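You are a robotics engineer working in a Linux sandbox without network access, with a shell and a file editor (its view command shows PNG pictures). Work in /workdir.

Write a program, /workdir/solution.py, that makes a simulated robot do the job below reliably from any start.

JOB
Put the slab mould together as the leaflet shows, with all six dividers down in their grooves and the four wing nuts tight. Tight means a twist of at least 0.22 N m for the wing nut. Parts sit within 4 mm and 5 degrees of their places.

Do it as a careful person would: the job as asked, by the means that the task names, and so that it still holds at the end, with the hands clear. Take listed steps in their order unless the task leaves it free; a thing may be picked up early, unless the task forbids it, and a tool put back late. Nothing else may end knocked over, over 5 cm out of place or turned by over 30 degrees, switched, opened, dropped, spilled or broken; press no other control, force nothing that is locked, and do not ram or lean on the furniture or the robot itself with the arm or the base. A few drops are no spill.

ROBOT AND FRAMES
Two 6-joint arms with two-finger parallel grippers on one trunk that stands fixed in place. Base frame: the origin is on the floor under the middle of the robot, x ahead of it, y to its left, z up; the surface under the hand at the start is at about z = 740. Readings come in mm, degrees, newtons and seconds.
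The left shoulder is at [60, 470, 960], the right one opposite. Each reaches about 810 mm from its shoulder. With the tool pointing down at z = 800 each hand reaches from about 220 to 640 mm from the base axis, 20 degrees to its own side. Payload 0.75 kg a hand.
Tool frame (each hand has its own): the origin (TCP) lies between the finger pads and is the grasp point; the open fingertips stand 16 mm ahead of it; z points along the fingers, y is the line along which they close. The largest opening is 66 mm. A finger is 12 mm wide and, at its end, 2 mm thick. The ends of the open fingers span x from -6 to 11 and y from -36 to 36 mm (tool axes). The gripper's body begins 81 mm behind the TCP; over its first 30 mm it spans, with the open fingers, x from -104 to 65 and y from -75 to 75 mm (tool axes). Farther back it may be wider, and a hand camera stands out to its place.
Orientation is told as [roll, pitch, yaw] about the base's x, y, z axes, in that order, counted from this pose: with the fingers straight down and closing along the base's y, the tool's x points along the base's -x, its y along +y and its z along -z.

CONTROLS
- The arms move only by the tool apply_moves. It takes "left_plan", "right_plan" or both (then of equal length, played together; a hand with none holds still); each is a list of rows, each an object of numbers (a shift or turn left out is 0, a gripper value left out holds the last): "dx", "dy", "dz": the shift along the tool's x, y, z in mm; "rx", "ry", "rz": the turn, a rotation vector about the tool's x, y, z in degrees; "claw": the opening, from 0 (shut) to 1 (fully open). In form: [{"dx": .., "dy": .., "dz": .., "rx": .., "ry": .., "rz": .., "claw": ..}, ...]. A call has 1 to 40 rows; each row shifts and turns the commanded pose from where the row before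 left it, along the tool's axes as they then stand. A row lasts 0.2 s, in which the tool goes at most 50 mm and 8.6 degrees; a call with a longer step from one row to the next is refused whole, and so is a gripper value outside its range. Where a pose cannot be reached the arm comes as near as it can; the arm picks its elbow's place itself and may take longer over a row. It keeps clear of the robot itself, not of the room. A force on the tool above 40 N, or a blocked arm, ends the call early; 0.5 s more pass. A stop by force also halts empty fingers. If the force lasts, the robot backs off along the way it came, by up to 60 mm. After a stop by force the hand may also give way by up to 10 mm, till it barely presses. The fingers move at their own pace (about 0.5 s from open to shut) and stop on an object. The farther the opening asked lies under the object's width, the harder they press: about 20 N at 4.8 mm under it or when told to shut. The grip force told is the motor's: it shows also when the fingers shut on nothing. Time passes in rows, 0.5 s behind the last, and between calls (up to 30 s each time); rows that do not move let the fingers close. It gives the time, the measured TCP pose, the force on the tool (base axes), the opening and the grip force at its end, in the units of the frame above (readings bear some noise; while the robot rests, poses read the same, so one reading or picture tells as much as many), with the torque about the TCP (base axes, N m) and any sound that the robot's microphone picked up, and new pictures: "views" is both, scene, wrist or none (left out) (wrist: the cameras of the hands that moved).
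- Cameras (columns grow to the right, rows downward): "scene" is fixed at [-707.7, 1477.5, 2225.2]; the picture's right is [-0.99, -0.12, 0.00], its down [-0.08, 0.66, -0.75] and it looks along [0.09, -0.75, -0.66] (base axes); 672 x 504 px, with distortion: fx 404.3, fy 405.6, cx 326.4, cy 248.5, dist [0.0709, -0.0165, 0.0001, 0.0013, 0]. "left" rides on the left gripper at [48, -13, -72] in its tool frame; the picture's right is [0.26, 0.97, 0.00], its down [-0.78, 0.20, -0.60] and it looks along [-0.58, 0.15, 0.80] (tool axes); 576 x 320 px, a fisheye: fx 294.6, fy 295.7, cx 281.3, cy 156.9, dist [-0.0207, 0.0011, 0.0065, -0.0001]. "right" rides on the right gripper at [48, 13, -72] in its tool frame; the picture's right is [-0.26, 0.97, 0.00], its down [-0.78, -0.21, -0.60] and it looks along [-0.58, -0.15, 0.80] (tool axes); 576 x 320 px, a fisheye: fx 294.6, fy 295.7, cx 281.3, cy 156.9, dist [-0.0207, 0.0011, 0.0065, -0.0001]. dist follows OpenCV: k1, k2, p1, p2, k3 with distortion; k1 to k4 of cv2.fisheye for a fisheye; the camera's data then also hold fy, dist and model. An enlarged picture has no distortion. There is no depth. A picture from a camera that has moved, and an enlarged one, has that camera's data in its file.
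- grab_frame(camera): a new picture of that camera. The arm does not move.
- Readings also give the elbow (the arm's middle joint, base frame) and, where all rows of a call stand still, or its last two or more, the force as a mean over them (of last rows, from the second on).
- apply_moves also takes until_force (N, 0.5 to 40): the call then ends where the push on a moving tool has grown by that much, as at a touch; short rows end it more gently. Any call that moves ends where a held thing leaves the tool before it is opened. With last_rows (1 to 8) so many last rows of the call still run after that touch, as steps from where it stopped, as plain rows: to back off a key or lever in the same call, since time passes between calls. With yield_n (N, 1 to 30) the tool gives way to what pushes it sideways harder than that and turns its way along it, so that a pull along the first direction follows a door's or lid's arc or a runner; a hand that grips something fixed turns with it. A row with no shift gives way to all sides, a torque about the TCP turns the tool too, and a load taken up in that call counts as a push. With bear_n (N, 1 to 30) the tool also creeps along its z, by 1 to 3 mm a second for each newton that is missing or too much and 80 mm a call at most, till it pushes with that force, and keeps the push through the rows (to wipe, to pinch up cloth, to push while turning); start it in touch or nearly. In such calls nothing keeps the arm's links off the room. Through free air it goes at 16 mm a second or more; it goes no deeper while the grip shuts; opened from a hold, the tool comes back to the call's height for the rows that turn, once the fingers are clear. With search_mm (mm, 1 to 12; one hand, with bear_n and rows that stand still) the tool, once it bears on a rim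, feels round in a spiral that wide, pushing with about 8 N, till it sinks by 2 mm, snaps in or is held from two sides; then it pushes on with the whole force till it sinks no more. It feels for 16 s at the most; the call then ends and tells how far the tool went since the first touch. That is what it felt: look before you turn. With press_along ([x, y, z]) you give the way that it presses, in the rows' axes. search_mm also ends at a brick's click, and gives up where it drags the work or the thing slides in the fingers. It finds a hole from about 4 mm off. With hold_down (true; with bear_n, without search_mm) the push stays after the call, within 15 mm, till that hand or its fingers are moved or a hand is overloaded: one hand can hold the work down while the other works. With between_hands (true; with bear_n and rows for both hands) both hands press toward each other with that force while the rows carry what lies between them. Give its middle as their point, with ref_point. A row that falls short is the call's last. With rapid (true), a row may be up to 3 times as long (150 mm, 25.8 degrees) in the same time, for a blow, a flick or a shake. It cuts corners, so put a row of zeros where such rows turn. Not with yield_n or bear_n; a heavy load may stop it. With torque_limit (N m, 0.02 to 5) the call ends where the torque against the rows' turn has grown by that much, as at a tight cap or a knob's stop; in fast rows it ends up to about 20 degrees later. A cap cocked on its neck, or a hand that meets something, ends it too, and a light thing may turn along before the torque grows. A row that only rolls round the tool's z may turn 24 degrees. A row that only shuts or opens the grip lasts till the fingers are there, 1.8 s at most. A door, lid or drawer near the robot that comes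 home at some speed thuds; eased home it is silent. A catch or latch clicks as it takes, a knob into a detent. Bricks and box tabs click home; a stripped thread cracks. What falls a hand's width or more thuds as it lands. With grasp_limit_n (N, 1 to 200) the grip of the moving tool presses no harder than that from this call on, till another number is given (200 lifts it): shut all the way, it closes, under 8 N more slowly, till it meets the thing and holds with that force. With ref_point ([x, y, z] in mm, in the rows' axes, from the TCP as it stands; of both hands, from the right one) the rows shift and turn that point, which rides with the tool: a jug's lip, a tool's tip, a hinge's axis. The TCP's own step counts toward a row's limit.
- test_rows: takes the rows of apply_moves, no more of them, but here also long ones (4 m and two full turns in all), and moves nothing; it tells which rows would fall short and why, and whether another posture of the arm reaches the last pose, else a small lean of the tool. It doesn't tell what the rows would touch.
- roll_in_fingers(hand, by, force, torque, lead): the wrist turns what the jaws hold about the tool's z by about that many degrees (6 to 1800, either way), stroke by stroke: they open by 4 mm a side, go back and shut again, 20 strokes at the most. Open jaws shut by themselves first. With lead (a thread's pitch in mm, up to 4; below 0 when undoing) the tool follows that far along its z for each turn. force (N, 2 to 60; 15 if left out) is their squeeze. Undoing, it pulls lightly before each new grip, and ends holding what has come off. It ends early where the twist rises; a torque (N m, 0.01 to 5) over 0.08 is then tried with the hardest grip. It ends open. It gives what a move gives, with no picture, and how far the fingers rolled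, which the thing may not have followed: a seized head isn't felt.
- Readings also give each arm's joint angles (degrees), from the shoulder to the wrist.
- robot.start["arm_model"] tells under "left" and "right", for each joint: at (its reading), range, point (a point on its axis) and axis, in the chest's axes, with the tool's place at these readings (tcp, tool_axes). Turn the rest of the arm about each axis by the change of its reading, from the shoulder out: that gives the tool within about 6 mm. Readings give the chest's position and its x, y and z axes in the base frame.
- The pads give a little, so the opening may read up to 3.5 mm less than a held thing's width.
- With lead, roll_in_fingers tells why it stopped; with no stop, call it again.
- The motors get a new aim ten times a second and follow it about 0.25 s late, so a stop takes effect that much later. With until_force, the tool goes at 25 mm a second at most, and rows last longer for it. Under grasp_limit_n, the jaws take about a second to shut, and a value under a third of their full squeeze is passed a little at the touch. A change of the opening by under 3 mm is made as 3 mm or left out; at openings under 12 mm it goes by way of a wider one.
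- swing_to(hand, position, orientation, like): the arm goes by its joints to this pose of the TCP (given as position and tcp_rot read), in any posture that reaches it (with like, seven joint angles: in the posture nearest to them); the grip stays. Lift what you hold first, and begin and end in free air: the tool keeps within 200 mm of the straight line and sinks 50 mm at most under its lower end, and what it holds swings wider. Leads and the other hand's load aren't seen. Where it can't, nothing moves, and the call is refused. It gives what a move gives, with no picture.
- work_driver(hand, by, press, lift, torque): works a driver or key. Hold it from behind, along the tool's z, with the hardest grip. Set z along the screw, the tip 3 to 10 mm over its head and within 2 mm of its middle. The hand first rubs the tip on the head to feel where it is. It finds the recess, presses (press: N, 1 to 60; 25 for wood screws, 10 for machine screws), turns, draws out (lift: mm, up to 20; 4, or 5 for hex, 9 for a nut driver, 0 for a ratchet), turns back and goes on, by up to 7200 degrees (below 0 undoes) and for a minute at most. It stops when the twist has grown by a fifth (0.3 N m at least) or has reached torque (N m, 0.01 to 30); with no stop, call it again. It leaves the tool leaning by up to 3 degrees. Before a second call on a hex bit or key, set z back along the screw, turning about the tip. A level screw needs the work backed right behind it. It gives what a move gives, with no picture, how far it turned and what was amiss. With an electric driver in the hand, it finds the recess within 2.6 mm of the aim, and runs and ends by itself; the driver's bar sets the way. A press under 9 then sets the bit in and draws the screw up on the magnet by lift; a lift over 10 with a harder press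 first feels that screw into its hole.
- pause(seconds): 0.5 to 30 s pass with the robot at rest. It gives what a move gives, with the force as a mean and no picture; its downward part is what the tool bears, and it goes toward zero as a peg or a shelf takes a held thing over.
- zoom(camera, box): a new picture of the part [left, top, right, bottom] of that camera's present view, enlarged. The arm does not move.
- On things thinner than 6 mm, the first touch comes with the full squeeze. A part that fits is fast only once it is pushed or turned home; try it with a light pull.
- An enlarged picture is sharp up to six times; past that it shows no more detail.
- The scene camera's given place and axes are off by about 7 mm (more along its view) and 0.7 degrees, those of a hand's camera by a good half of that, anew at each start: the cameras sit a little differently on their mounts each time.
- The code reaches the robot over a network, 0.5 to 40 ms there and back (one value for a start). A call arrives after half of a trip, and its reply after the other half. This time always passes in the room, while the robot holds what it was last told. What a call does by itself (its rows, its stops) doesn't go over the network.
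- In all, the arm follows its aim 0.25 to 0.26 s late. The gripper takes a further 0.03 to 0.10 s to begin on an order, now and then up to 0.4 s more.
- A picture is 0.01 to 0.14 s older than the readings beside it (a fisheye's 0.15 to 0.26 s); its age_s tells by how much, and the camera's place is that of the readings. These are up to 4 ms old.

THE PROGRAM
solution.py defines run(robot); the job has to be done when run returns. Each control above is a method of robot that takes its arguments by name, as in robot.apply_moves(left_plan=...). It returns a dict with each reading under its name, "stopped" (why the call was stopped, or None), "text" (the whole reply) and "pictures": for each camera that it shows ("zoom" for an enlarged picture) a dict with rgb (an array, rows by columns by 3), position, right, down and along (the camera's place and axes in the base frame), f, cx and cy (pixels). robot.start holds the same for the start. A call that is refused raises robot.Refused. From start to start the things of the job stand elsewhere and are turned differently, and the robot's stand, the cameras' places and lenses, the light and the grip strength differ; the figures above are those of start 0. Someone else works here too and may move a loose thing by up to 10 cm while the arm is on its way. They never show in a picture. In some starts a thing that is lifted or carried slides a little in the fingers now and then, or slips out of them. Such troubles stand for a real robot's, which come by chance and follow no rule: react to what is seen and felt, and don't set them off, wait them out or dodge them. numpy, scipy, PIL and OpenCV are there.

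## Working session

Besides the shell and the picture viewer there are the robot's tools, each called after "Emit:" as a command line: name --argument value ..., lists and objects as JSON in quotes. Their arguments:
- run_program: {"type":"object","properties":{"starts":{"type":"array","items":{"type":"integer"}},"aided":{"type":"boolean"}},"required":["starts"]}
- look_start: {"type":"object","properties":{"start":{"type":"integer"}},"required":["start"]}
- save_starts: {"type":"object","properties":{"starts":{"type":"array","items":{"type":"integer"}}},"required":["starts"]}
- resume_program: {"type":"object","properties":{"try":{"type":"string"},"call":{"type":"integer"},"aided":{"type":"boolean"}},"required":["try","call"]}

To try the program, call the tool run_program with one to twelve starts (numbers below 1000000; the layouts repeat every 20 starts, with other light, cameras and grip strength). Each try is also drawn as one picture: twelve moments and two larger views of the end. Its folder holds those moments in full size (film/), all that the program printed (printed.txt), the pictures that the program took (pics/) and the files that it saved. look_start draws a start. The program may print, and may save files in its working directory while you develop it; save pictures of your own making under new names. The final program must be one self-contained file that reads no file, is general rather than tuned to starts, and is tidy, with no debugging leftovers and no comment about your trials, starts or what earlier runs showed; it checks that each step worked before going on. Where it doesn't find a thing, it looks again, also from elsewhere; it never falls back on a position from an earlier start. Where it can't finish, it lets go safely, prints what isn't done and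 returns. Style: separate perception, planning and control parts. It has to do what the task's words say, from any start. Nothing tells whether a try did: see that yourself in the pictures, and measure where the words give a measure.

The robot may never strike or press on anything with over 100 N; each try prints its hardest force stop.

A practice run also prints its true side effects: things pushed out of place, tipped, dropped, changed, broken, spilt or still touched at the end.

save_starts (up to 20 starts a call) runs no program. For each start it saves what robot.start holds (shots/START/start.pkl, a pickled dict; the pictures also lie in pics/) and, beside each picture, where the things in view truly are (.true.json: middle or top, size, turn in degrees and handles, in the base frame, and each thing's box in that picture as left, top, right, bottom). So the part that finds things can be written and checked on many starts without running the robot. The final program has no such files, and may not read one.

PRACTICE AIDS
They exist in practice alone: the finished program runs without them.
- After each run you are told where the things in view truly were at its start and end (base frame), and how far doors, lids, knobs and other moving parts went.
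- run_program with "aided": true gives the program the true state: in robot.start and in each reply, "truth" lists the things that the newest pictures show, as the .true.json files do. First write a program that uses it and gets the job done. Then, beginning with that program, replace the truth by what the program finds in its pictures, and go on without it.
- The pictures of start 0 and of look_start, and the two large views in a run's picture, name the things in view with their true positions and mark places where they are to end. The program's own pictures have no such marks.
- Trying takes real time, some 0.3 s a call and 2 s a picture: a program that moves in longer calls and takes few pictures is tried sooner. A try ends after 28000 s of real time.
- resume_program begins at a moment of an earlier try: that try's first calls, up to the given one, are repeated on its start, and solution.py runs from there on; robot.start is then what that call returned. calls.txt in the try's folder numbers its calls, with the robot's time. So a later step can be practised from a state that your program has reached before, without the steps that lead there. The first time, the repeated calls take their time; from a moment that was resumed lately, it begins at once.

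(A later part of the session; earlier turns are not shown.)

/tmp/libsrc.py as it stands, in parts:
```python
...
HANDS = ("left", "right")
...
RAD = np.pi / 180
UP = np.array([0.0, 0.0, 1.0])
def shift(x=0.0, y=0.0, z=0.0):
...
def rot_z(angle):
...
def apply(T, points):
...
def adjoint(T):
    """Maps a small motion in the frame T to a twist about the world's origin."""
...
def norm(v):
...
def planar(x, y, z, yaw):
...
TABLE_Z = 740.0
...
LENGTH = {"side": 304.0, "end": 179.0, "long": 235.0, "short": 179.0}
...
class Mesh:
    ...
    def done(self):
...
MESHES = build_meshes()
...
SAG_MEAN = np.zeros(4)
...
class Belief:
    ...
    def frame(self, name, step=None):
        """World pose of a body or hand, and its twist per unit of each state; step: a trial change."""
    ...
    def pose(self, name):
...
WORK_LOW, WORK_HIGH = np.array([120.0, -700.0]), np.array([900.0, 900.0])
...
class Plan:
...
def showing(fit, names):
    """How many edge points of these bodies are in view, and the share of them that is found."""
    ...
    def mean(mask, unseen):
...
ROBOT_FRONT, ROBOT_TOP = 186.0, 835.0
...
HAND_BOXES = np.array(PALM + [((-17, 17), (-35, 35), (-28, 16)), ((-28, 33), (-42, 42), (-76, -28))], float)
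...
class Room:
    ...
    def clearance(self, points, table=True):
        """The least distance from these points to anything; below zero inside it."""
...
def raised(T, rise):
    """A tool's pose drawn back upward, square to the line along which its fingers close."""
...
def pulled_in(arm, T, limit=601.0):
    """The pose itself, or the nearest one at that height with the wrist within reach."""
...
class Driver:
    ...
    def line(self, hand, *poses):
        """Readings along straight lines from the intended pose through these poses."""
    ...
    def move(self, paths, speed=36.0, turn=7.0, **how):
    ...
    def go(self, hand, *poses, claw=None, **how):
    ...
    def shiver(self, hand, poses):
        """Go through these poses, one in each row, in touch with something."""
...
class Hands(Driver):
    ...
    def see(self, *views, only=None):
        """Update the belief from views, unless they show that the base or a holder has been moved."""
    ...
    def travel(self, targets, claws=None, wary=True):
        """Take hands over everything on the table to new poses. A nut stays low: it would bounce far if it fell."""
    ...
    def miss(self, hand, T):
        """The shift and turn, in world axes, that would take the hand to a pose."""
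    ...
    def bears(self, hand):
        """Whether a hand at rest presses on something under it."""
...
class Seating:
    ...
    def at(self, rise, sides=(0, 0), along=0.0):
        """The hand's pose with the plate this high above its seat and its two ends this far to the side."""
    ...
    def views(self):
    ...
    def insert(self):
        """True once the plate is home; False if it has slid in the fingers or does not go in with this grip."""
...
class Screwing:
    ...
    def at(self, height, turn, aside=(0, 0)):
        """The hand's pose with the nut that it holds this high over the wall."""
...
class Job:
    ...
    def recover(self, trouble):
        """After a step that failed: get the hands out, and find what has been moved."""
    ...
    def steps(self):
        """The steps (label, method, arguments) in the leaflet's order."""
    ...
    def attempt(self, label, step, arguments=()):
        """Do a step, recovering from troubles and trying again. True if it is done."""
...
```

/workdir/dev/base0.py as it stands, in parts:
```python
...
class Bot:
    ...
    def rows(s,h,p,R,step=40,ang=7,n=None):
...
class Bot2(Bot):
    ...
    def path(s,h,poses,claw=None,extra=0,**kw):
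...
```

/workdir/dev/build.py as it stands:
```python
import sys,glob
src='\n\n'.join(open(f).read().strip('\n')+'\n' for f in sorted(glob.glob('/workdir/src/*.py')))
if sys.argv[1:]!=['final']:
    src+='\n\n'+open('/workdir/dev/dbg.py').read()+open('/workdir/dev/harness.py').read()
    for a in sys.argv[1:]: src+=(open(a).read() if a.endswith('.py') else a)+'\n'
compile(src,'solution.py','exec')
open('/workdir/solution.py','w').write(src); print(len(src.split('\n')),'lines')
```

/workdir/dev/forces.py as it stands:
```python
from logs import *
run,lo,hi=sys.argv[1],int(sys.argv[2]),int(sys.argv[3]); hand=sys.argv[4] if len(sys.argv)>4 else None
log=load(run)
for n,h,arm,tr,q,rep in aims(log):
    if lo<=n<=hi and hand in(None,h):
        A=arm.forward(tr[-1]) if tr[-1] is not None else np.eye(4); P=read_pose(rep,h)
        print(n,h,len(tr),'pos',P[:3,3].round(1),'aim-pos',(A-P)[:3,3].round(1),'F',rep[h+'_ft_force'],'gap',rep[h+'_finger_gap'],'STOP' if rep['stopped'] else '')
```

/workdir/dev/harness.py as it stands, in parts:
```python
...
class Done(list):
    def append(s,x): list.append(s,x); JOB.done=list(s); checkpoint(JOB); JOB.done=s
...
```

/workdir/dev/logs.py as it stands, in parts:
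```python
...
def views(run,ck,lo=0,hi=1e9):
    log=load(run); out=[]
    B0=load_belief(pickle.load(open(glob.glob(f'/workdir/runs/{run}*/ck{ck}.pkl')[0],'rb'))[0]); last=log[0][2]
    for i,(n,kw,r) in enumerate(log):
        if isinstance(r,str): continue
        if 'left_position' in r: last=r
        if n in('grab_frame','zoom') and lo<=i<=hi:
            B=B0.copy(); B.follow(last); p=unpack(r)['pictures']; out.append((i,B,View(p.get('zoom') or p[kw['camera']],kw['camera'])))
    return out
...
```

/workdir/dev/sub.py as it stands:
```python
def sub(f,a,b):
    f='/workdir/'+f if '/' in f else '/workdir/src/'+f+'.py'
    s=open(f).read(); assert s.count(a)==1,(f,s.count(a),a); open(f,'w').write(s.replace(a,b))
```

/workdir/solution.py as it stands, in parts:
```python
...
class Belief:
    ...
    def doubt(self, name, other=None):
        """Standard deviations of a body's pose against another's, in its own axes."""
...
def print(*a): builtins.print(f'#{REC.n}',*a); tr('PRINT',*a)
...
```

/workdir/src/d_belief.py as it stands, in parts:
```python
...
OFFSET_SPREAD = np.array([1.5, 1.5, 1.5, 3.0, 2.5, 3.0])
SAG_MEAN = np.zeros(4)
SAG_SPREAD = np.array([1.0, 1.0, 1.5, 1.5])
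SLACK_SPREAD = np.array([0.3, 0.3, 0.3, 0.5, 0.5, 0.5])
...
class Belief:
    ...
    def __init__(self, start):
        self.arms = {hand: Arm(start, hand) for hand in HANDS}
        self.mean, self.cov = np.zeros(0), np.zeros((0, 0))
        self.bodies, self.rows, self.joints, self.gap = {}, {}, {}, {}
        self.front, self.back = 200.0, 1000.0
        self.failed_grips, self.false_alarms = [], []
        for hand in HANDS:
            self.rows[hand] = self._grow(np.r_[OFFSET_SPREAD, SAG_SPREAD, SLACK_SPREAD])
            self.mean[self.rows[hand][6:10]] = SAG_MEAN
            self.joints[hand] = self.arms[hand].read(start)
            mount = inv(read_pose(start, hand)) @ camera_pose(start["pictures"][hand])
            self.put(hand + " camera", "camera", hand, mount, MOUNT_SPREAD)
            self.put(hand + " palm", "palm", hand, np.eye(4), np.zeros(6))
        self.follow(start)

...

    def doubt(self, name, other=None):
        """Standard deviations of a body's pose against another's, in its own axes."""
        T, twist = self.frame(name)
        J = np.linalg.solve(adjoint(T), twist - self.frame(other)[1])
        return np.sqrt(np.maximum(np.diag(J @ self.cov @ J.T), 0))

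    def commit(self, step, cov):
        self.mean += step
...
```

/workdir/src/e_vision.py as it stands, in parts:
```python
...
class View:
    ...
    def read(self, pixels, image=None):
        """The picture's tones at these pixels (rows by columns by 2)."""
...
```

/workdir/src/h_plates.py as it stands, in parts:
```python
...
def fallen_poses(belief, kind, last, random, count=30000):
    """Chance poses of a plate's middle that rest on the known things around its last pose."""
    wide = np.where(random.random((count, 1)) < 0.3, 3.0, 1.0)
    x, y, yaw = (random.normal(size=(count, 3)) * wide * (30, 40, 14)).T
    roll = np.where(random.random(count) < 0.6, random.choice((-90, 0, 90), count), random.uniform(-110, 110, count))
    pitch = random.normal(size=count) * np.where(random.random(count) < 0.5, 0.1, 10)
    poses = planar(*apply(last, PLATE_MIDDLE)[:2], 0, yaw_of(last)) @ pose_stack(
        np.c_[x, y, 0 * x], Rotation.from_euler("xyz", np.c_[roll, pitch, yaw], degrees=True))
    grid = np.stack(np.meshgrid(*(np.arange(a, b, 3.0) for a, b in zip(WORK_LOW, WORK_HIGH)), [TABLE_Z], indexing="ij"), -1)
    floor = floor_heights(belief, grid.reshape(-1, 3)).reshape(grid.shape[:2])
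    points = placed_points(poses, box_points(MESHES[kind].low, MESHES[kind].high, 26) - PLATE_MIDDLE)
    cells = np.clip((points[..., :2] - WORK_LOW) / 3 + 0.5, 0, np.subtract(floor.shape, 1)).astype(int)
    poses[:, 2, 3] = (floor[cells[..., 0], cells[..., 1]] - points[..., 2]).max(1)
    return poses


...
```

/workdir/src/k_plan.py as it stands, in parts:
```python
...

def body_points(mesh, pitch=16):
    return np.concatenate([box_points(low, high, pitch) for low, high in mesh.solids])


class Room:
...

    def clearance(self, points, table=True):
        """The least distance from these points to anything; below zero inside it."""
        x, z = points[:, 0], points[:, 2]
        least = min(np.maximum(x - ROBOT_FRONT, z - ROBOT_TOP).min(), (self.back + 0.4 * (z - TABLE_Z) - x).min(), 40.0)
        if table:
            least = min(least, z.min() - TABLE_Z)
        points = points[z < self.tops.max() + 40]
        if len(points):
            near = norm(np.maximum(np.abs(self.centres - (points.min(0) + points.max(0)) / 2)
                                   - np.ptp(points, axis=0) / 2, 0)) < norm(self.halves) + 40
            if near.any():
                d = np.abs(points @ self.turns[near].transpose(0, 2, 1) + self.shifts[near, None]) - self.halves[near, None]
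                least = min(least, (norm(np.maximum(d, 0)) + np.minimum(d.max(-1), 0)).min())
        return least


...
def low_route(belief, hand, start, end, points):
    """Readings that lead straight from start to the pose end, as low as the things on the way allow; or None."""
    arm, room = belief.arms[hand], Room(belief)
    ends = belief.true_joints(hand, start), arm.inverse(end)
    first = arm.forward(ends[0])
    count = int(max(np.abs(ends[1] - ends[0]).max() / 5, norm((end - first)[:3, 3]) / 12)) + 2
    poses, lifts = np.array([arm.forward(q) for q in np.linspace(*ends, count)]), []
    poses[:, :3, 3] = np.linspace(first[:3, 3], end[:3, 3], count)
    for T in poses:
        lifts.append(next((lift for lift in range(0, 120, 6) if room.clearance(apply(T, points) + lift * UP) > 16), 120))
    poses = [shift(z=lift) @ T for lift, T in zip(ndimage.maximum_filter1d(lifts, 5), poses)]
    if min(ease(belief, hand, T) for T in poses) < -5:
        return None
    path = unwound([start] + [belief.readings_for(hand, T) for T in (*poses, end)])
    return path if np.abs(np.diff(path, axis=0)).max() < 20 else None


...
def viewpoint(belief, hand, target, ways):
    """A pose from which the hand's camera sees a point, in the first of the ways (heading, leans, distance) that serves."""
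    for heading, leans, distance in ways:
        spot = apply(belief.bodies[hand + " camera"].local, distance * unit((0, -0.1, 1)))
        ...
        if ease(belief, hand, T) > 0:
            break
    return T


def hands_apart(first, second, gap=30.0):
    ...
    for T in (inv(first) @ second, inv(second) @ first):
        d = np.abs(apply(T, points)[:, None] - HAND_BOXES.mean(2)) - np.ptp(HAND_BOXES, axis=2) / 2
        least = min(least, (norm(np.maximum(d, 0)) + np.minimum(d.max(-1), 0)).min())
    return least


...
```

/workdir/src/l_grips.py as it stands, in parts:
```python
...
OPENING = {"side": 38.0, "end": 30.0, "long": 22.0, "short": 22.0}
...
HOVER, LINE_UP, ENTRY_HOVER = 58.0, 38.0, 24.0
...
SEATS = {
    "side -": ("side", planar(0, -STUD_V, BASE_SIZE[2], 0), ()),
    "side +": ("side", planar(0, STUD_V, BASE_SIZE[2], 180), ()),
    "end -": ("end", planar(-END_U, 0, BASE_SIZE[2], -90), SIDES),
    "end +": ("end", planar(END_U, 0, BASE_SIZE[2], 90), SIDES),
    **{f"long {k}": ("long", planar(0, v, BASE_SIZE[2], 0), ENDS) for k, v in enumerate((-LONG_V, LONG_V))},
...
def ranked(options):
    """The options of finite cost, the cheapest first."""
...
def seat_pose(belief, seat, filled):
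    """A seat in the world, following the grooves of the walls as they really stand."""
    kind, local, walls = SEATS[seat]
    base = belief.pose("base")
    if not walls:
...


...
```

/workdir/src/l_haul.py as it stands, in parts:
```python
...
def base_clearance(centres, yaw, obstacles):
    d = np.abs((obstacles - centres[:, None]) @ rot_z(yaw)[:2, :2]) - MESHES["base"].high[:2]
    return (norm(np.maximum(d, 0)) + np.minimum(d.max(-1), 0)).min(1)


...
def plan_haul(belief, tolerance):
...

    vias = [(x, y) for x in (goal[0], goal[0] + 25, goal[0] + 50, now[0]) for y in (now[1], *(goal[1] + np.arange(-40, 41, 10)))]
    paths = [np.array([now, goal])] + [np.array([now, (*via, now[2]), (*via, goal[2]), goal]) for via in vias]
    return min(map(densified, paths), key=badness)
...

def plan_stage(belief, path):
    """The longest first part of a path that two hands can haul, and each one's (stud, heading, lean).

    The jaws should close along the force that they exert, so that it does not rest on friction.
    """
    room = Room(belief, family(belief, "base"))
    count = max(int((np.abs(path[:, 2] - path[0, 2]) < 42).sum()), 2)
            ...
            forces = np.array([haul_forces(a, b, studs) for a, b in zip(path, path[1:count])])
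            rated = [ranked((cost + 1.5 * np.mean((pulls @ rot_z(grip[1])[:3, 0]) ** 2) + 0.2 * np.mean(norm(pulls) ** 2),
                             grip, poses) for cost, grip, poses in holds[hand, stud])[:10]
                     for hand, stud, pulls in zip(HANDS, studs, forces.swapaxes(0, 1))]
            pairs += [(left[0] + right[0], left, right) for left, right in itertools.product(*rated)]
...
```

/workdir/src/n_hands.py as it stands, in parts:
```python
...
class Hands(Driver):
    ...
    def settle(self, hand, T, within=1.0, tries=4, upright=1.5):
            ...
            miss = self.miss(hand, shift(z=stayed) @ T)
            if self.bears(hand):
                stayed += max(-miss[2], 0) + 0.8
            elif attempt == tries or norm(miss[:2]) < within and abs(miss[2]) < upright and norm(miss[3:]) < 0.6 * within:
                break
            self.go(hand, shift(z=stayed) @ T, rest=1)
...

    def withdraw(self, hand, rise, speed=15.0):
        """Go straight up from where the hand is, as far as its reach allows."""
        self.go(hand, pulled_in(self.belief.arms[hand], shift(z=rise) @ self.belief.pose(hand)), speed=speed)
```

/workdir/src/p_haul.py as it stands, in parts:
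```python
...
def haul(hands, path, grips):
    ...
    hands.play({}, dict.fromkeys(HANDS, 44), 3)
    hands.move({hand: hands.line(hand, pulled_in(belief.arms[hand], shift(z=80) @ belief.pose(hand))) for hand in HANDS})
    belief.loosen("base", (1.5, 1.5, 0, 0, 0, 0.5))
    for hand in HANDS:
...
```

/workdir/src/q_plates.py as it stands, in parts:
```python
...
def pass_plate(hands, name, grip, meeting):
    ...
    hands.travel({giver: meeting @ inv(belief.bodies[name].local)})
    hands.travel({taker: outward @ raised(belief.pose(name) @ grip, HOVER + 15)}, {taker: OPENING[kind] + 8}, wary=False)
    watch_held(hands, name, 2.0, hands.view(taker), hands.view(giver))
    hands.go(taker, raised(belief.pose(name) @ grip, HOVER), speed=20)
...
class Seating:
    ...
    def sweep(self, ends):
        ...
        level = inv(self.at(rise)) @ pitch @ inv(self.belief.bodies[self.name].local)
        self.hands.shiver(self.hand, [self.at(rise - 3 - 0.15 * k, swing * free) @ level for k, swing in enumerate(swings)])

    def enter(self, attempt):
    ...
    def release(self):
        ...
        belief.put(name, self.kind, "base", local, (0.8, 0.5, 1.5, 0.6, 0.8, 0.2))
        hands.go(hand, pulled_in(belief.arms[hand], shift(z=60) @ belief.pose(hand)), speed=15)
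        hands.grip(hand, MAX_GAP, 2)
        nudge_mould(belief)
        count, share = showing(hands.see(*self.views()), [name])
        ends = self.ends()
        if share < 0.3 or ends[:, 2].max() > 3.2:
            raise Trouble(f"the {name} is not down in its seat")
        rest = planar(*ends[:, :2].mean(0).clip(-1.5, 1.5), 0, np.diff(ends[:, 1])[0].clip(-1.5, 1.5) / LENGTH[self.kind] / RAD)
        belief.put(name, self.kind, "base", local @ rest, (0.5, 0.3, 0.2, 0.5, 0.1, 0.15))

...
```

```bash
cd /workdir; cat src/e_vision.py; sed -n '1,84p;107,200p' src/f_find.py; python3 dev/build.py final; cat > dev/lint.py <<'E'
import ast,re
s=open('/workdir/solution.py').read(); t=ast.parse(s)
names=set()
for n in ast.walk(t):
    if isinstance(n,(ast.FunctionDef,ast.ClassDef)): names.add(n.name)
for n in t.body:
    if isinstance(n,ast.Assign):
        for x in ast.walk(n):
            if isinstance(x,ast.Name) and isinstance(x.ctx,ast.Store): names.add(x.id)
used={n.id for n in ast.walk(t) if isinstance(n,ast.Name) and isinstance(n.ctx,ast.Load)}|{n.attr for n in ast.walk(t) if isinstance(n,ast.Attribute) and isinstance(n.ctx,ast.Load)}
print('unused',sorted(n for n in names-used if not n.startswith('__')))
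print('attrs never read',sorted({n.attr for n in ast.walk(t) if isinstance(n,ast.Attribute) and isinstance(n.ctx,ast.Store)}-used))
for f in ast.walk(t):
    if isinstance(f,ast.FunctionDef):
        st={n.id for n in ast.walk(f) if isinstance(n,ast.Name) and isinstance(n.ctx,ast.Store)}|{a.arg for a in f.args.args}
        ld={n.id for n in ast.walk(f) if isinstance(n,ast.Name) and isinstance(n.ctx,ast.Load)}
        if st-ld-{'_','self'}: print('local',f.name,st-ld-{'_','self'})
import builtins
defined=names|{n.id for n in ast.walk(t) if isinstance(n,ast.Name) and isinstance(n.ctx,ast.Store)}|{a.arg for a in ast.walk(t) if isinstance(a,ast.arg)}|set(dir(builtins))|{'np','cv2','copy','itertools','ndimage','Rotation','new'}
print('undefined',{n.id for n in ast.walk(t) if isinstance(n,ast.Name)}-defined)
for i,l in enumerate(s.split('\n')):
    if len(l)>120: print(i+1,len(l),l.strip()[:60])
E
python3 dev/lint.py
```

```text
# ----------------------------------------------------------------------------
# Perception: fitting the meshes' edges to pictures
# ----------------------------------------------------------------------------

TABLE_TONE = tones(MATERIALS["table"][0])


def camera_pose(picture):
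    u, _, vt = np.linalg.svd(np.c_[picture["right"], picture["down"], picture["along"]])
    T = shift(*picture["position"])
    T[:3, :3] = u @ vt
    return T


class View:
    """A picture with its lens."""

    def __init__(self, picture, camera):
        self.camera = camera + " camera"
        self.rgb = np.asarray(picture["rgb"])
        self.size = np.array(self.rgb.shape[1::-1])
        self.focal = np.array([picture["f"], picture.get("fy", picture["f"])])
        self.centre = np.array([picture["cx"], picture["cy"]])
        self.model, self.dist = picture.get("model"), picture.get("dist")
        self.level = max(np.percentile(self.rgb[::4, ::4, 1], 75), 4.0)
        self.tones = tones(self.rgb, max(0.08 * self.level, 4.0))

    def project(self, points):
        """Pixels of points that are given in the camera's frame."""
        xy, z, k = points[..., :2], points[..., 2:], self.dist
        if self.model == "fisheye":
            r = norm(xy)[..., None] + 1e-9
            t = np.minimum(np.arctan2(r, z), 1.5)
            flat = xy / r * t * (1 + t ** 2 * (k[0] + t ** 2 * (k[1] + t ** 2 * (k[2] + t ** 2 * k[3]))))
        else:
            flat = xy / np.maximum(z, 1e-3)
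            if k is not None:
                r2 = np.minimum((flat ** 2).sum(-1, keepdims=True), 2.0)
                x, y = flat[..., :1], flat[..., 1:]
                flat = flat * (1 + r2 * (k[0] + r2 * (k[1] + r2 * k[4]))) + np.concatenate(
                    [2 * k[2] * x * y + k[3] * (r2 + 2 * x * x), k[2] * (r2 + 2 * y * y) + 2 * k[3] * x * y], -1)
        return flat * self.focal + self.centre

    def inside(self, pixels, border=2):
        return ((pixels > border) & (pixels < self.size - 1 - border)).all(-1)

    def read(self, pixels, image=None):
        """The picture's tones at these pixels (rows by columns by 2)."""
        return cv2.remap(self.tones if image is None else image, pixels.astype(np.float32), None,
                         cv2.INTER_LINEAR, borderMode=cv2.BORDER_REPLICATE)


def cast(origin, rays, placed):
    """Distance to, expected tone of and index of the first of the placed (mesh, pose) on each ray."""
    depth = np.full(len(rays), 1e5)
    tone = np.tile(TABLE_TONE, (len(rays), 1))
    owner = np.full(len(rays), -1)
    for index, (mesh, T) in enumerate(placed):
        eye, local = (origin - T[:3, 3]) @ T[:3, :3], rays @ T[:3, :3]
        with np.errstate(divide="ignore", invalid="ignore"):
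            t0, t1 = (mesh.low - eye) / local, (mesh.high - eye) / local
        enter, leave = np.minimum(t0, t1).max(1), np.maximum(t0, t1).min(1)
        near = np.flatnonzero((enter <= leave) & (leave > 0) & (enter < depth))
        facing = np.flatnonzero(((mesh.tris[:, 0] - eye) * mesh.normals).sum(1) < -1e-6)
        if not len(near) or not len(facing):
            continue
        tris, normals, local = mesh.tris[facing] - eye, mesh.normals[facing], local[near]
        hit = np.ones((len(near), len(facing)), bool)
        for k in range(3):
            hit &= local @ np.cross(tris[:, k], tris[:, (k + 1) % 3]).T <= 0
        distance = np.where(hit, (tris[:, 0] * normals).sum(1) / np.minimum(local @ normals.T, -1e-9), 1e6)
        first = distance.argmin(1)
        distance = distance[np.arange(len(near)), first]
        nearer = distance < depth[near]
        near, first = near[nearer], facing[first[nearer]]
        depth[near], owner[near] = distance[nearer], index
        tone[near] = mesh.tri_look[first, :3]
        tone[near, 0] -= mesh.tri_look[first, 3] * (1 - np.clip(mesh.normals[first] @ T[2, :3], 0, 1))
    return depth, tone, owner


class Edges:
    """Points on the edges that a view should show, with the contrast expected across each."""

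    def __init__(self, view, frames, meshes, sought, spacing):
        camera, camera_twist = frames[view.camera]
        back, origin = inv(camera), camera[:3, 3]
        rows = [np.zeros((0, 9))]
        for index, name in enumerate(meshes):
            if name not in sought:
                continue
            T, s = back @ frames[name][0], meshes[name].samples
            sight = s[:, :3] - inv(T)[:3, 3]
            s = s[np.minimum((sight * s[:, 6:9]).sum(1), (sight * s[:, 9:12]).sum(1)) < 0]
            points, along = apply(T, s[:, :3]), s[:, 3:6] @ T[:3, :3].T
            pixels = view.project(points)
            pitch = norm(view.project(points + 0.1 * along) - pixels) * 10 + 1e-6
            every = 2.0 ** np.clip(np.round(np.log2(spacing / pitch)), 0, 6)
            keep = view.inside(pixels, 4) & (points[:, 2] > 15) & (s[:, 14] % every == 0) & (pitch > 0.15)
            rows.append(np.c_[points, along, s[:, 12], index * 1000 + s[:, 13], np.full(len(s), index)][keep])
        rows = np.concatenate(rows)
        points = rows[:, :3]
        pixels = view.project(points)
        slope = np.stack([view.project(points + d) - pixels for d in 0.01 * np.eye(3)], -1) * 100
        tangent = unit(np.einsum("nij,nj->ni", slope, rows[:, 3:6]))
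        normal = np.c_[-tangent[:, 1], tangent[:, 0]]
        gradient = np.einsum("ni,nij->nj", normal, slope) @ camera[:3, :3].T
        world = apply(camera, points)
        pixel_step = gradient / (gradient ** 2).sum(1, keepdims=True)
        rays = unit(world - origin + np.array([-2.2, -0.15, 0.15, 2.2])[:, None, None] * pixel_step)
        placed = [(mesh, frames[name][0]) for name, mesh in meshes.items()]
        depth, tone, owner = cast(origin, rays.reshape(-1, 3), placed)
        depth, tone, owner = depth.reshape(4, -1), tone.reshape(4, -1, 3), owner.reshape(4, -1)
        contrast = tone[2] - tone[1]
        keep = ((depth[1:3].max(0) > norm(world - origin) - 0.6) & (owner[1:3] == rows[:, 8]).any(0)
                & (norm(contrast) > 0.13) & (norm(tone[0] - tone[1]) < 0.12) & (norm(tone[3] - tone[2]) < 0.12))
        names = np.array(list(meshes))
        self.view, self.name, self.edge = view, names[rows[keep, 8].astype(int)], rows[keep, 7].astype(int)
        self.pixels, self.normal, self.tangent = pixels[keep], normal[keep], tangent[keep]
        self.world, self.contrast, self.scale = world[keep], contrast[keep], norm(gradient[keep])
        self.blur = rows[keep, 6] * self.scale
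        screw = np.c_[gradient, np.cross(world, gradient)][keep]
        self.jacobian = np.zeros((len(screw), camera_twist.shape[1]))
        for name in set(self.name):
            self.jacobian[self.name == name] = screw[self.name == name] @ (frames[name][1] - camera_twist)

    def peaks(self, reach, count):
        """Offsets along the normals, and strengths, of the best edges of the expected kind."""
        if not len(self.pixels):
            return np.zeros((0, count)), np.zeros((0, count))
        steps = np.arange(-reach - 3, reach + 4)
        line = self.pixels[:, None] + steps[:, None] * self.normal[:, None]
        profile = sum(self.view.read(line + k * self.tangent[:, None]) for k in (-1.6, 0, 1.6)) / 3
        slope = ndimage.gaussian_filter1d(profile, 0.9, axis=1, order=1) * 3.0
        answer = np.einsum("nkc,nc->nk", slope, unit(self.contrast))
        before, here, after = answer[:, :-2], answer[:, 1:-1], answer[:, 2:]
        agreement = np.clip(here / (norm(slope[:, 1:-1]) + 1e-6), 0, 1)
        enough = 0.3 * norm(self.contrast)[:, None]
        strength = np.where((here > before) & (here >= after) & (here > 0.04) & self.view.inside(line[:, 1:-1]),
                            agreement ** 2 * here ** 2 / (here ** 2 + enough ** 2), 0)
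        offset = steps[1:-1] + 0.5 * (after - before) / np.maximum(2 * here - before - after, 1e-6)
        best = np.argsort(-strength, 1)[:, :count]
        return np.take_along_axis(offset, best, 1).clip(-reach - 3, reach + 3), np.take_along_axis(strength, best, 1)

    def weights(self):
        """Points on one edge share its bias, so many of them count for little more than a few."""
        _, which, counts = np.unique(self.edge, return_inverse=True, return_counts=True)
        return 1 / (0.4 ** 2 + counts[which] * (0.1 ** 2 + self.blur ** 2))


def pull(offsets, strengths, predicted, width):
    """Where the peaks within about a width draw each point, and how surely."""
    w = strengths * np.exp(-0.5 * ((offsets - predicted[..., None]) / width[..., None]) ** 2)
    total = w.sum(-1)
    return (w * offsets).sum(-1) / (total + 1e-9), total / (total + 0.15), w.max(-1)


def align(A, start, offsets, strengths, weights, blur, reach, tries):
    """Find z near zero (unit prior) so that A (z - start) meets the peaks. Gives z and the points' weights."""
    values, vectors = np.linalg.eigh(A.T @ A)
    basis = vectors[:, values > 4e-4]
    B, here = (A @ basis).astype(np.float32), A @ start
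    offsets, strengths = (offsets + here[:, None]).astype(np.float32), strengths.astype(np.float32)
    size = basis.shape[1]
    z = np.random.default_rng(0).normal(size=(tries, size)) * np.linspace(0.3, 1.2, tries)[:, None]
    z[0] = start @ basis
    final = np.hypot(0.8, blur).astype(np.float32)
    width = max(reach / (5.0 if tries > 1 else 3.0), 1.0)
    for stage in range(14):
        widths = np.maximum(width, final)
        target, sure, best = pull(offsets, strengths, z @ B.T, widths)
        if stage >= 3 and len(z) > 3:
            order = np.argsort(-(best.sum(1) - 0.5 * (z ** 2).sum(1)))[:max(3, len(z) * 2 // 3)]
            z, target, sure = z[order], target[order], sure[order]
        w = sure * weights / (1 + weights * 4 * (widths - final) ** 2)
        H = (w[:, None, :].astype(np.float32) * B.T) @ B + np.eye(size)
        z = np.linalg.solve(H, ((w * target) @ B)[..., None])[..., 0]
        width *= 0.75
    best = pull(offsets, strengths, z @ B.T, final)[2]
    k = np.argmax(best.sum(1) - 0.5 * (z ** 2).sum(1))
    return basis @ z[k], w[k], pull(offsets, strengths, B @ z[k], 1.5 * final)[2]


class Fit:
    """The change of the belief that best explains some views, and how well each body then shows."""

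    def __init__(self, belief, views, sought=None, tries=60):
        self.belief = belief
        meshes = {name: belief.bodies[name].mesh for name in belief.visible()}
        sought = set(meshes if sought is None else sought)
        values, vectors = np.linalg.eigh(belief.cov)
        root = vectors[:, values > 1e-10] * np.sqrt(values[values > 1e-10])
        z = np.zeros(root.shape[1])
        self.step, self.cov, self.seen, self.surprise, self.score = root @ z, belief.cov, {}, 0.0, 0.0
        reach = None
        for stage in range(5):
            frames = {name: belief.frame(name, root @ z) for name in [*meshes, *(v.camera for v in views)]}
            self.edges = [Edges(view, frames, meshes, sought, 6.0 if stage else 9.0) for view in views]
            A = np.concatenate([e.jacobian for e in self.edges]) @ root
            if len(A) < 8:
                return
            wide = stage == 0 or reach > 12
            if stage == 0:
                reach = int(np.clip(2.5 * np.percentile(norm(A), 90), 5, 60))
            else:
                reach = max(4, reach // 3)
            offsets, strengths = (np.concatenate(x) for x in zip(*(e.peaks(reach, 3 + reach // 10)
                                                                   for e in self.edges)))
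            found, w, match = align(A, z, offsets, strengths, np.concatenate([e.weights() for e in self.edges]),
                                    np.concatenate([e.blur for e in self.edges]), reach,
                                    tries if stage == 0 and reach > 5 else 1)
            moved, z = np.percentile(np.abs(A @ (found - z)), 95), found
            if moved < 1.0 and not wide:
                break
        self.step, self.surprise, self.match, self.score = root @ z, z @ z, match, match.sum()
        self.cov = root @ np.linalg.solve(np.eye(len(z)) + (A.T * w) @ A, root.T)
        names = np.concatenate([e.name for e in self.edges])
        self.seen = {name: (int((names == name).sum()), float((match[names == name] > 0.25).mean()))
                     for name in set(names)}

    def commit(self):
        self.belief.commit(self.step, self.cov)


# ----------------------------------------------------------------------------
# Perception: finding things whose place is not known
# ----------------------------------------------------------------------------

WORK_LOW, WORK_HIGH = np.array([120.0, -700.0]), np.array([900.0, 900.0])


def ramp(value, zero, one):
    return np.clip((value - zero) / (one - zero), 0, 1)


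def finger_mask(belief, view):
    """True where the camera's own fingers fill the picture."""
    hand, mask = view.camera.split()[0], np.zeros(view.rgb.shape[:2], np.uint8)
    back = inv(belief.bodies[view.camera].local)
    for sign in (-1, 1):
        points = np.r_[FINGER_POINTS, [(x, y, -70) for x in (-30, 0, 30) for y in (5, 45)]]
        pixels = view.project(apply(back, (points + (0, belief.gap[hand] / 2, 0)) * (1, sign, 1)))
        cv2.fillConvexPoly(mask, cv2.convexHull(np.clip(pixels, -9999, 9999).astype(np.int32)), 1)
    return cv2.dilate(mask, np.ones((9, 9), np.uint8)) > 0


class Plan:
    """A view redrawn as seen from straight above, its tones counted from the table's. Rows run along x."""

    def __init__(self, belief, view, height, pitch):
        self.pitch = pitch
        x, y = np.meshgrid(*(np.arange(a, b, pitch) for a, b in zip(WORK_LOW, WORK_HIGH)), indexing="ij")
        self.points = np.stack([x, y, np.full_like(x, height)], -1)
        local = apply(inv(belief.pose(view.camera)), self.points)
        pixels = view.project(local)
        hidden = view.read(pixels, finger_mask(belief, view).astype(np.float32)) > 0.1
        self.valid = view.inside(pixels) & (local[..., 2] > 0.45 * norm(local)) & ~hidden
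        self.tones = view.read(pixels, cv2.GaussianBlur(view.tones, (0, 0), max(pitch / 4, 0.6)))
        self.tones -= self.table_tone(self.tones[self.valid & (x > 330) & (x < 720) & (np.abs(y - 130) < 560)])

    @staticmethod
    def table_tone(samples):
        """The commonest tone that is about grey."""
        samples = samples[(np.abs(samples[:, 2] - 0.05) < 0.25) & (np.abs(samples[:, 1] + 0.05) < 0.2)][::7]
        if len(samples) < 20:
            return TABLE_TONE
        trials = samples[::len(samples) // 100 + 1]
        near = norm((samples - trials[:, None]) / (0.25, 0.06, 0.06)) < 1
        return np.median(samples[near[near.sum(1).argmax()]], 0)

    def wood(self):
        return ramp(self.tones[..., 2], -0.08, -0.2)

    def blue(self):
        return ramp(self.tones[..., 2], 0.07, 0.18)


def board_candidates(plan, kind, count):
    """The likeliest poses, up to a half turn, of the base or a holder: wood inside an outline and none around."""
    half = MESHES[kind].high[:2]
    wood = plan.wood()
    inner = ndimage.grey_closing(np.maximum(wood, plan.blue()), 5)
    inner, outer = (np.float32(np.where(plan.valid, image, unseen)) for image, unseen in ((inner, 0.55), (wood, 0.4)))
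    span = np.arange(-42, 43) * plan.pitch
    grid = np.stack(np.meshgrid(span, span, indexing="ij"), -1)
    yaws, scores = np.arange(0, 180, 4), []
    for yaw in yaws:
        beyond = (np.abs(grid @ rot_z(yaw)[:2, :2]) - half).max(-1)
        masks = [np.float32(mask / mask.sum()) for mask in (beyond < 0, (beyond < 0) & (beyond > -22),
                                                            (beyond > 3) & (beyond < 22))]
        scores.append(cv2.filter2D(inner, -1, masks[0] + masks[1]) - cv2.filter2D(outer, -1, 1.4 * masks[2]))
    best, turn = np.max(scores, 0), np.argmax(scores, 0)
    peaks = np.argwhere((best == ndimage.maximum_filter(best, 13)) & (best > 0.7))
    peaks = sorted(map(tuple, peaks), key=lambda peak: -best[peak])[:count]
    return [planar(*plan.points[peak][:2], TABLE_Z, yaws[turn[peak]]) for peak in peaks]


def family(belief, name):
    """A body and all that rides with it."""
    return [name] + [member for child in belief.children(name) for member in family(belief, child)]


def showing(fit, names):
    """How many edge points of these bodies are in view, and the share of them that is found."""
    counts = np.array([fit.seen.get(name, (0, 0.0)) for name in names])
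    return counts[:, 0].sum(), counts[:, 0] @ counts[:, 1] / max(counts[:, 0].sum(), 1)


                    twin.put(name, part, kind, shift(x, y, HOLDER_FLOOR), (0.8, 0.5, 0, 0.6, 0, 0.25))
            fit = Fit(twin, [view], family(twin, kind), tries=150)
            count, share = showing(fit, family(twin, kind))
            if count > 50 and share > 0.55:
                trials.append((share - 0.002 * fit.surprise, fit))
    return max(trials, key=lambda trial: trial[0], default=(0, None))[1]


def table_front(belief, view):
    """The x of the table's near edge: the first step in tone on the way from the base towards the robot."""
    plan = Plan(belief, view, TABLE_Z, 3.0)
    bare = plan.valid & ~ndimage.binary_dilation(plan.tones[..., 2] < -0.3, iterations=4)
    bare &= np.abs(plan.points[..., 1] - 150) < 400
    bare, xs = bare[3:] & bare[:-3], plan.points[1:-2, 0, 0] + 1.5
    step = ndimage.maximum_filter1d(norm((plan.tones[3:] - plan.tones[:-3]) / (0.2, 0.06, 0.06)), 3, axis=0)
    edge = ((bare & (step > 1)).sum(1) > 0.55 * bare.sum(1) + 10) & (xs < belief.pose("base")[0, 3] - 130)
    return max(xs[edge].max(initial=0) - 6, ROBOT_FRONT + 9)
3152 lines
unused ['run']
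attrs never read []
local seat_pose {'kind'}
local release {'count'}
undefined set()
1200 124 grid = np.stack(np.meshgrid(*(np.arange(a, b, 3.0) for a, b 
1309 124 d = np.abs(points @ self.turns[near].transpose(0, 2, 1) + se
1360 121 lifts.append(next((lift for lift in range(0, 120, 6) if room
1375 124 """A pose from which the hand's camera sees a point, in the 
1722 129 vias = [(x, y) for x in (goal[0], goal[0] + 25, goal[0] + 50
1769 122 rated = [ranked((cost + 1.5 * np.mean((pulls @ rot_z(grip[1]
2241 122 elif attempt == tries or norm(miss[:2]) < within and abs(mis
2317 121 hands.move({hand: hands.line(hand, pulled_in(belief.arms[han
2416 121 hands.travel({taker: outward @ raised(belief.pose(name) @ gr
2491 124 self.hands.shiver(self.hand, [self.at(rise - 3 - 0.15 * k, s
2552 128 rest = planar(*ends[:, :2].mean(0).clip(-1.5, 1.5), 0, np.di
```

```bash
cd /workdir; grep -c "\.doubt(" solution.py dev/dbg.py; grep -n "\.score\b\|\.match\b" solution.py dev/dbg.py | cut -c1-140; grep -v "   fit" runs/032_start210/trace.txt | awk -F'[# ]' '$2>=479 && $2<=545' | cut -c1-170 | head -16; cd dev; python3 forces.py 032_start210 466 478 right | cut -c1-150; ls ../runs/032_start210 | grep -E "^o0(46[6-9]|47|49|50)" | tr '\n' ' '
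```

```text
solution.py:0
dev/dbg.py:0
solution.py:840:        self.step, self.cov, self.seen, self.surprise, self.score = root @ z, belief.cov, {}, 0.0, 0.0
solution.py:861:        self.step, self.surprise, self.match, self.score = root @ z, z @ z, match, match.sum()
solution.py:1213:        return sum(clue.score(kind, poses) for clue in clues) / len(clues)
#479 search plate short #5 [ 483.4 -385.9  743.1] yaw -1 pitch 0 roll 90 tilt 90 
#485 found plate short #5 [ 484.1 -385.4  744.1] yaw -1 pitch 1 roll 89 tilt 89 
#494 inspected True short #5 [ 484.1 -386.9  744.1] yaw -1 pitch 1 roll 91 tilt 91 
#494 == carry short #5 right [-70.   3.  25.] EDGES [-0. -1. -0.] short #5 [ 484.1 -386.9  744.1] yaw -1 pitch 1 roll 91 tilt 91 
#503 clasp right short #5 gap 49.0
#505 pass short #5 held [-70.   4.  25.] EDGES [-0.01 -1.    0.01] to [ 0.  0. 26.] faces [ 0.  0. -1.] [261.  34. 859.]
#519 clasp left short #5 gap 3.2
#527 check ends [ 0.8  2.8 73.4  0.7  2.7 75.8] lag [0. 0. 0.] pad [-0.2 -0.3 24.8] lean -0.6 gap 3.2  175.0
#530 check ends [ 1.   0.1 55.6  1.  -0.3 55.7] lag [0. 0. 0.] pad [ 0.  -0.2 24.8] lean -0.6 gap 3.2  174.9
#531 peck 0 [ 0.6  0.6 54.3  0.6  0.1 55.3]
#534 check ends [-1.2 -0.8 43.6 -1.2 -0.2 42.6] lag [1.  0.3 1.1] pad [-0.1 -0.2 24.8] lean -0.6 gap 3.2  175.2
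#539 check ends [-0.4 -0.7  0.3 -0.4  0.4  1.4] lag [ 1.3 -0.4  4.2] pad [-0.4 -0.2 24.8] lean -1.2 gap 3.2  175.3
#539 lowered True
#545 released short #5 [-1.6  0.2 -0.  -1.6 -0.1  0. ]
#545 CHECKPOINT  ['short 3'] t 824.1
467 right 16 pos [ 410.2 -389.1  818.5] aim-pos [1.3 2.3 1.8] F [0.9, -0.3, 3.3] gap 65.8 
469 right 3 pos [ 408.  -387.3  793.6] aim-pos [1.6 2.4 4.2] F [2.0, -0.1, 0.6] gap 65.8 
470 right 5 pos [ 409.3 -387.5  761.9] aim-pos [0.4 2.4 0.6] F [-1.5, -1.5, 9.2] gap 65.2 
471 right 2 pos [ 408.8 -387.7  761.8] aim-pos [2.5 3.9 8.4] F [2.8, -0.4, -1.3] gap 65.6 
472 right 2 pos [ 406.6 -387.6  761.7] aim-pos [3.6 4.  9.4] F [4.7, -0.1, -3.0] gap 65.7 
474 right 2 pos [ 408.  -387.8  760.4] aim-pos [6.8 4.7 1.3] F [-7.5, -4.4, 11.8] gap 64.8 
475 right 2 pos [ 408.3 -387.7  760.5] aim-pos [11.   6.8  9.1] F [-4.0, -3.1, 1.4] gap 65.1 
476 right 4 pos [ 411.8 -384.7  760.7] aim-pos [7.5 3.8 8.9] F [0.9, 0.1, -1.5] gap 0.0 
477 right 4 pos [ 411.4 -386.3  761.5] aim-pos [7.9 5.4 8.1] F [-1.4, -2.8, -2.0] gap 64.3 
478 right 7 pos [ 413.2 -383.   798. ] aim-pos [ 8.5  2.6 11.1] F [1.0, 0.6, -2.7] gap 64.7 
o0468_0.jpg o0473_0.jpg o0490_0.jpg o0493_0.jpg o0496_0.jpg o0501_0.jpg o0505_0.jpg o0509_0.jpg o0509_1.jpg 
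```

```bash
cd /workdir; cat > /tmp/ed.py <<'E'
import sys,re; sys.path.insert(0,'/workdir/dev')
from sub import sub
sub('d_belief','SAG_MEAN = np.zeros(4)\n','')
sub('d_belief','            self.mean[self.rows[hand][6:10]] = SAG_MEAN\n','')
sub('d_belief','''    def doubt(self, name, other=None):
        """Standard deviations of a body's pose against another's, in its own axes."""
        T, twist = self.frame(name)
        J = np.linalg.solve(adjoint(T), twist - self.frame(other)[1])
        return np.sqrt(np.maximum(np.diag(J @ self.cov @ J.T), 0))

''','')
sub('e_vision','self.step, self.cov, self.seen, self.surprise, self.score = root @ z, belief.cov, {}, 0.0, 0.0','self.step, self.cov, self.seen, self.surprise = root @ z, belief.cov, {}, 0.0')
sub('e_vision','self.step, self.surprise, self.match, self.score = root @ z, z @ z, match, match.sum()','self.step, self.surprise = root @ z, z @ z')
sub('h_plates','''    grid = np.stack(np.meshgrid(*(np.arange(a, b, 3.0) for a, b in zip(WORK_LOW, WORK_HIGH)), [TABLE_Z], indexing="ij"), -1)
''','''    grid = work_grid(TABLE_Z, 3.0)
''')
sub('f_find','''def finger_mask(belief, view):''','''def work_grid(height, pitch):
    """Points at one height all over the table. Rows run along x."""
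    x, y = np.meshgrid(*(np.arange(a, b, pitch) for a, b in zip(WORK_LOW, WORK_HIGH)), indexing="ij")
    return np.stack([x, y, np.full_like(x, height)], -1)


def finger_mask(belief, view):''')
sub('f_find','''        self.pitch = pitch
        x, y = np.meshgrid(*(np.arange(a, b, pitch) for a, b in zip(WORK_LOW, WORK_HIGH)), indexing="ij")
        self.points = np.stack([x, y, np.full_like(x, height)], -1)
''','''        self.pitch, self.points = pitch, work_grid(height, pitch)
        x, y = self.points[..., 0], self.points[..., 1]
''')
sub('f_find','''"""A view redrawn as seen from straight above, its tones counted from the table's. Rows run along x."""''','''"""A view redrawn on a grid as seen from straight above, its tones counted from the table's."""''')
sub('k_plan','''def body_points(mesh, pitch=16):''','''def box_distance(beyond):
    """The signed distance from a box, given how far a point lies beyond its faces along each axis."""
    return norm(np.maximum(beyond, 0)) + np.minimum(beyond.max(-1), 0)


def body_points(mesh, pitch=16):''')
sub('k_plan','''                d = np.abs(points @ self.turns[near].transpose(0, 2, 1) + self.shifts[near, None]) - self.halves[near, None]
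                least = min(least, (norm(np.maximum(d, 0)) + np.minimum(d.max(-1), 0)).min())
''','''                local = points @ self.turns[near].transpose(0, 2, 1) + self.shifts[near, None]
                least = min(least, box_distance(np.abs(local) - self.halves[near, None]).min())
''')
sub('k_plan','''        d = np.abs(apply(T, points)[:, None] - HAND_BOXES.mean(2)) - np.ptp(HAND_BOXES, axis=2) / 2
        least = min(least, (norm(np.maximum(d, 0)) + np.minimum(d.max(-1), 0)).min())
''','''        beyond = np.abs(apply(T, points)[:, None] - HAND_BOXES.mean(2)) - np.ptp(HAND_BOXES, axis=2) / 2
        least = min(least, box_distance(beyond).min())
''')
sub('l_haul','''    d = np.abs((obstacles - centres[:, None]) @ rot_z(yaw)[:2, :2]) - MESHES["base"].high[:2]
    return (norm(np.maximum(d, 0)) + np.minimum(d.max(-1), 0)).min(1)
''','''    return box_distance(np.abs((obstacles - centres[:, None]) @ rot_z(yaw)[:2, :2]) - MESHES["base"].high[:2]).min(1)
''')
sub('k_plan','''    def clearance(self, points, table=True):''','''    def clearance(self, points):''')
sub('k_plan','''        least = min(np.maximum(x - ROBOT_FRONT, z - ROBOT_TOP).min(), (self.back + 0.4 * (z - TABLE_Z) - x).min(), 40.0)
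        if table:
            least = min(least, z.min() - TABLE_Z)
''','''        least = min(np.maximum(x - ROBOT_FRONT, z - ROBOT_TOP).min(), (self.back + 0.4 * (z - TABLE_Z) - x).min(),
                    z.min() - TABLE_Z, 40.0)
''')
sub('k_plan','''        lifts.append(next((lift for lift in range(0, 120, 6) if room.clearance(apply(T, points) + lift * UP) > 16), 120))
''','''        placed = apply(T, points)
        lifts.append(next((lift for lift in range(0, 120, 6) if room.clearance(placed + lift * UP) > 16), 120))
''')
sub('k_plan','''"""A pose from which the hand's camera sees a point, in the first of the ways (heading, leans, distance) that serves."""''','''"""A pose from which a hand's camera sees a point, in the first way (heading, leans, distance) that serves."""''')
sub('l_haul','''    vias = [(x, y) for x in (goal[0], goal[0] + 25, goal[0] + 50, now[0]) for y in (now[1], *(goal[1] + np.arange(-40, 41, 10)))]
''','''    vias = itertools.product((goal[0], goal[0] + 25, goal[0] + 50, now[0]), (now[1], *goal[1] + np.arange(-40, 41, 10)))
''')
sub('l_haul','''    """The longest first part of a path that two hands can haul, and each one's (stud, heading, lean).

    The jaws should close along the force that they exert, so that it does not rest on friction.
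    """
''','''    """The longest first part of a path that two hands can haul, and each one's (stud, heading, lean)."""
''')
sub('l_haul','''def plan_stage(belief, path):''','''def pulling_cost(pulls, heading):
    """Jaws should close along the forces that they exert, so that these do not rest on friction."""
    return 1.5 * np.mean((pulls @ rot_z(heading)[:3, 0]) ** 2) + 0.2 * np.mean(norm(pulls) ** 2)


def plan_stage(belief, path):''')
sub('l_haul','''            rated = [ranked((cost + 1.5 * np.mean((pulls @ rot_z(grip[1])[:3, 0]) ** 2) + 0.2 * np.mean(norm(pulls) ** 2),
                             grip, poses) for cost, grip, poses in holds[hand, stud])[:10]
''','''            rated = [ranked((cost + pulling_cost(pulls, grip[1]), grip, poses)
                            for cost, grip, poses in holds[hand, stud])[:10]
''')
sub('n_hands','''            if self.bears(hand):
                stayed += max(-miss[2], 0) + 0.8
            elif attempt == tries or norm(miss[:2]) < within and abs(miss[2]) < upright and norm(miss[3:]) < 0.6 * within:
''','''            there = norm(miss[:2]) < within and abs(miss[2]) < upright and norm(miss[3:]) < 0.6 * within
            if self.bears(hand):
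                stayed += max(-miss[2], 0) + 0.8
            elif there or attempt == tries:
''')
sub('p_haul','''    hands.move({hand: hands.line(hand, pulled_in(belief.arms[hand], shift(z=80) @ belief.pose(hand))) for hand in HANDS})
''','''    hands.move({hand: hands.line(hand, hands.above(hand, 80)) for hand in HANDS})
''')
sub('n_hands','''    def withdraw(self, hand, rise, speed=15.0):
        """Go straight up from where the hand is, as far as its reach allows."""
        self.go(hand, pulled_in(self.belief.arms[hand], shift(z=rise) @ self.belief.pose(hand)), speed=speed)
''','''    def above(self, hand, rise):
        """The pose straight up from where a hand is, as far as its reach allows."""
        return pulled_in(self.belief.arms[hand], shift(z=rise) @ self.belief.pose(hand))

    def withdraw(self, hand, rise, speed=15.0):
        self.go(hand, self.above(hand, rise), speed=speed)
''')
sub('q_plates','''        hands.go(hand, pulled_in(belief.arms[hand], shift(z=60) @ belief.pose(hand)), speed=15)
''','''        hands.withdraw(hand, 60)
''')
sub('q_plates','''    hands.travel({taker: outward @ raised(belief.pose(name) @ grip, HOVER + 15)}, {taker: OPENING[kind] + 8}, wary=False)
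''','''    waiting = outward @ raised(belief.pose(name) @ grip, HOVER + 15)
    hands.travel({taker: waiting}, {taker: OPENING[kind] + 8}, wary=False)
''')
sub('q_plates','''        self.hands.shiver(self.hand, [self.at(rise - 3 - 0.15 * k, swing * free) @ level for k, swing in enumerate(swings)])
''','''        poses = [self.at(rise - 3 - 0.15 * k, swing * free) @ level for k, swing in enumerate(swings)]
        self.hands.shiver(self.hand, poses)
''')
sub('q_plates','''        count, share = showing(hands.see(*self.views()), [name])
        ends = self.ends()''','''        _, share = showing(hands.see(*self.views()), [name])
        ends = self.ends()''')
sub('q_plates','''        rest = planar(*ends[:, :2].mean(0).clip(-1.5, 1.5), 0, np.diff(ends[:, 1])[0].clip(-1.5, 1.5) / LENGTH[self.kind] / RAD)
''','''        yaw = np.diff(ends[:, 1])[0].clip(-1.5, 1.5) / LENGTH[self.kind] / RAD
        rest = planar(*ends[:, :2].mean(0).clip(-1.5, 1.5), 0, yaw)
''')
sub('l_grips','    kind, local, walls = SEATS[seat]\n','    _, local, walls = SEATS[seat]\n')
E
python3 /tmp/ed.py; grep -n "table=" src/*; python3 dev/build.py final; python3 dev/lint.py; grep -n "doubt\|\.score\|\.match" dev/dbg.py; python3 dev/build.py 'RESUME="032_start209/ck653.pkl"' dev/x6.py 2>/dev/null; cat > dev/x6.py <<'E'
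RESUME="032_start209/ck653.pkl"
def experiment(job):
    job.recover(None)
    for label, step, arguments in job.steps():
        if label not in job.done:
            if not job.attempt(label, step, arguments): return
            job.done.append(label)
            if label=='short 3': return
E
python3 dev/build.py dev/x6.py
```

```text
3162 lines
unused ['run']
attrs never read []
undefined set()
3334 lines
```

Emit:
resume_program --try "032_start209" --call 653

```text
start 209: the program ran to its end; ended at 1137 s after 150 calls; force stops 0; side effects: none; picture: runs/033_start209/film.png
truly, at the start (base frame, mm): slab mould base middle [473.0, 72.0, 780.0], turned -83.0 degrees; mould side middle [429.0, 466.0, 775.0], turned 0.0 degrees; mould end middle [484.0, 370.0, 775.0], turned 0.0 degrees; long divider middle [472.0, -152.0, 775.0], turned 0.0 degrees; mould side middle [429.0, 416.0, 775.0], turned 0.0 degrees; mould end middle [484.0, 326.0, 775.0], turned 0.0 degrees; long divider middle [472.0, -192.0, 775.0], turned 0.0 degrees; short divider middle [472.0, -232.0, 775.0], turned 0.0 degrees; short divider middle [472.0, -272.0, 775.0], turned 0.0 degrees; short divider middle [472.0, -312.0, 775.0], turned 0.0 degrees; short divider middle [472.0, -352.0, 775.0], turned 0.0 degrees; wing nut middle [361.0, 372.0, 762.0], turned 0.0 degrees; wing nut middle [361.0, 325.0, 762.0], turned 0.0 degrees; wing nut middle [304.0, 372.0, 762.0], turned 0.0 degrees; wing nut middle [304.0, 325.0, 762.0], turned 0.0 degrees; divider holder middle [472.0, -252.0, 752.0], turned -90.0 degrees
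truly, at the end (base frame, mm): slab mould base middle [369.0, 52.0, 780.0], turned -90.0 degrees; mould side middle [465.0, 51.0, 783.0], turned 90.0 degrees; mould end middle [368.0, 171.0, 783.0], turned 180.0 degrees; long divider middle [340.0, 51.0, 783.0], turned -90.0 degrees; mould side middle [273.0, 51.0, 783.0], turned -90.0 degrees; mould end middle [369.0, -67.0, 783.0], turned 0.0 degrees; long divider middle [398.0, 51.0, 783.0], turned -90.0 degrees; short divider middle [369.0, -17.0, 783.0], turned 180.0 degrees; short divider middle [369.0, 29.0, 783.0], turned 180.0 degrees; short divider middle [368.0, 74.0, 783.0], turned -180.0 degrees; short divider middle [370.0, 120.0, 783.0], turned 180.0 degrees; wing nut middle [361.0, 372.0, 762.0], turned 0.0 degrees; wing nut middle [361.0, 325.0, 762.0], turned 0.0 degrees; wing nut middle [304.0, 372.0, 762.0], turned 0.0 degrees; wing nut middle [304.0, 325.0, 762.0], turned 0.0 degrees; wall holder middle [429.0, 396.0, 752.0], turned -90.0 degrees
s/033_start209 calls 803 pics 60 real 393 cpu 21 done 13
```

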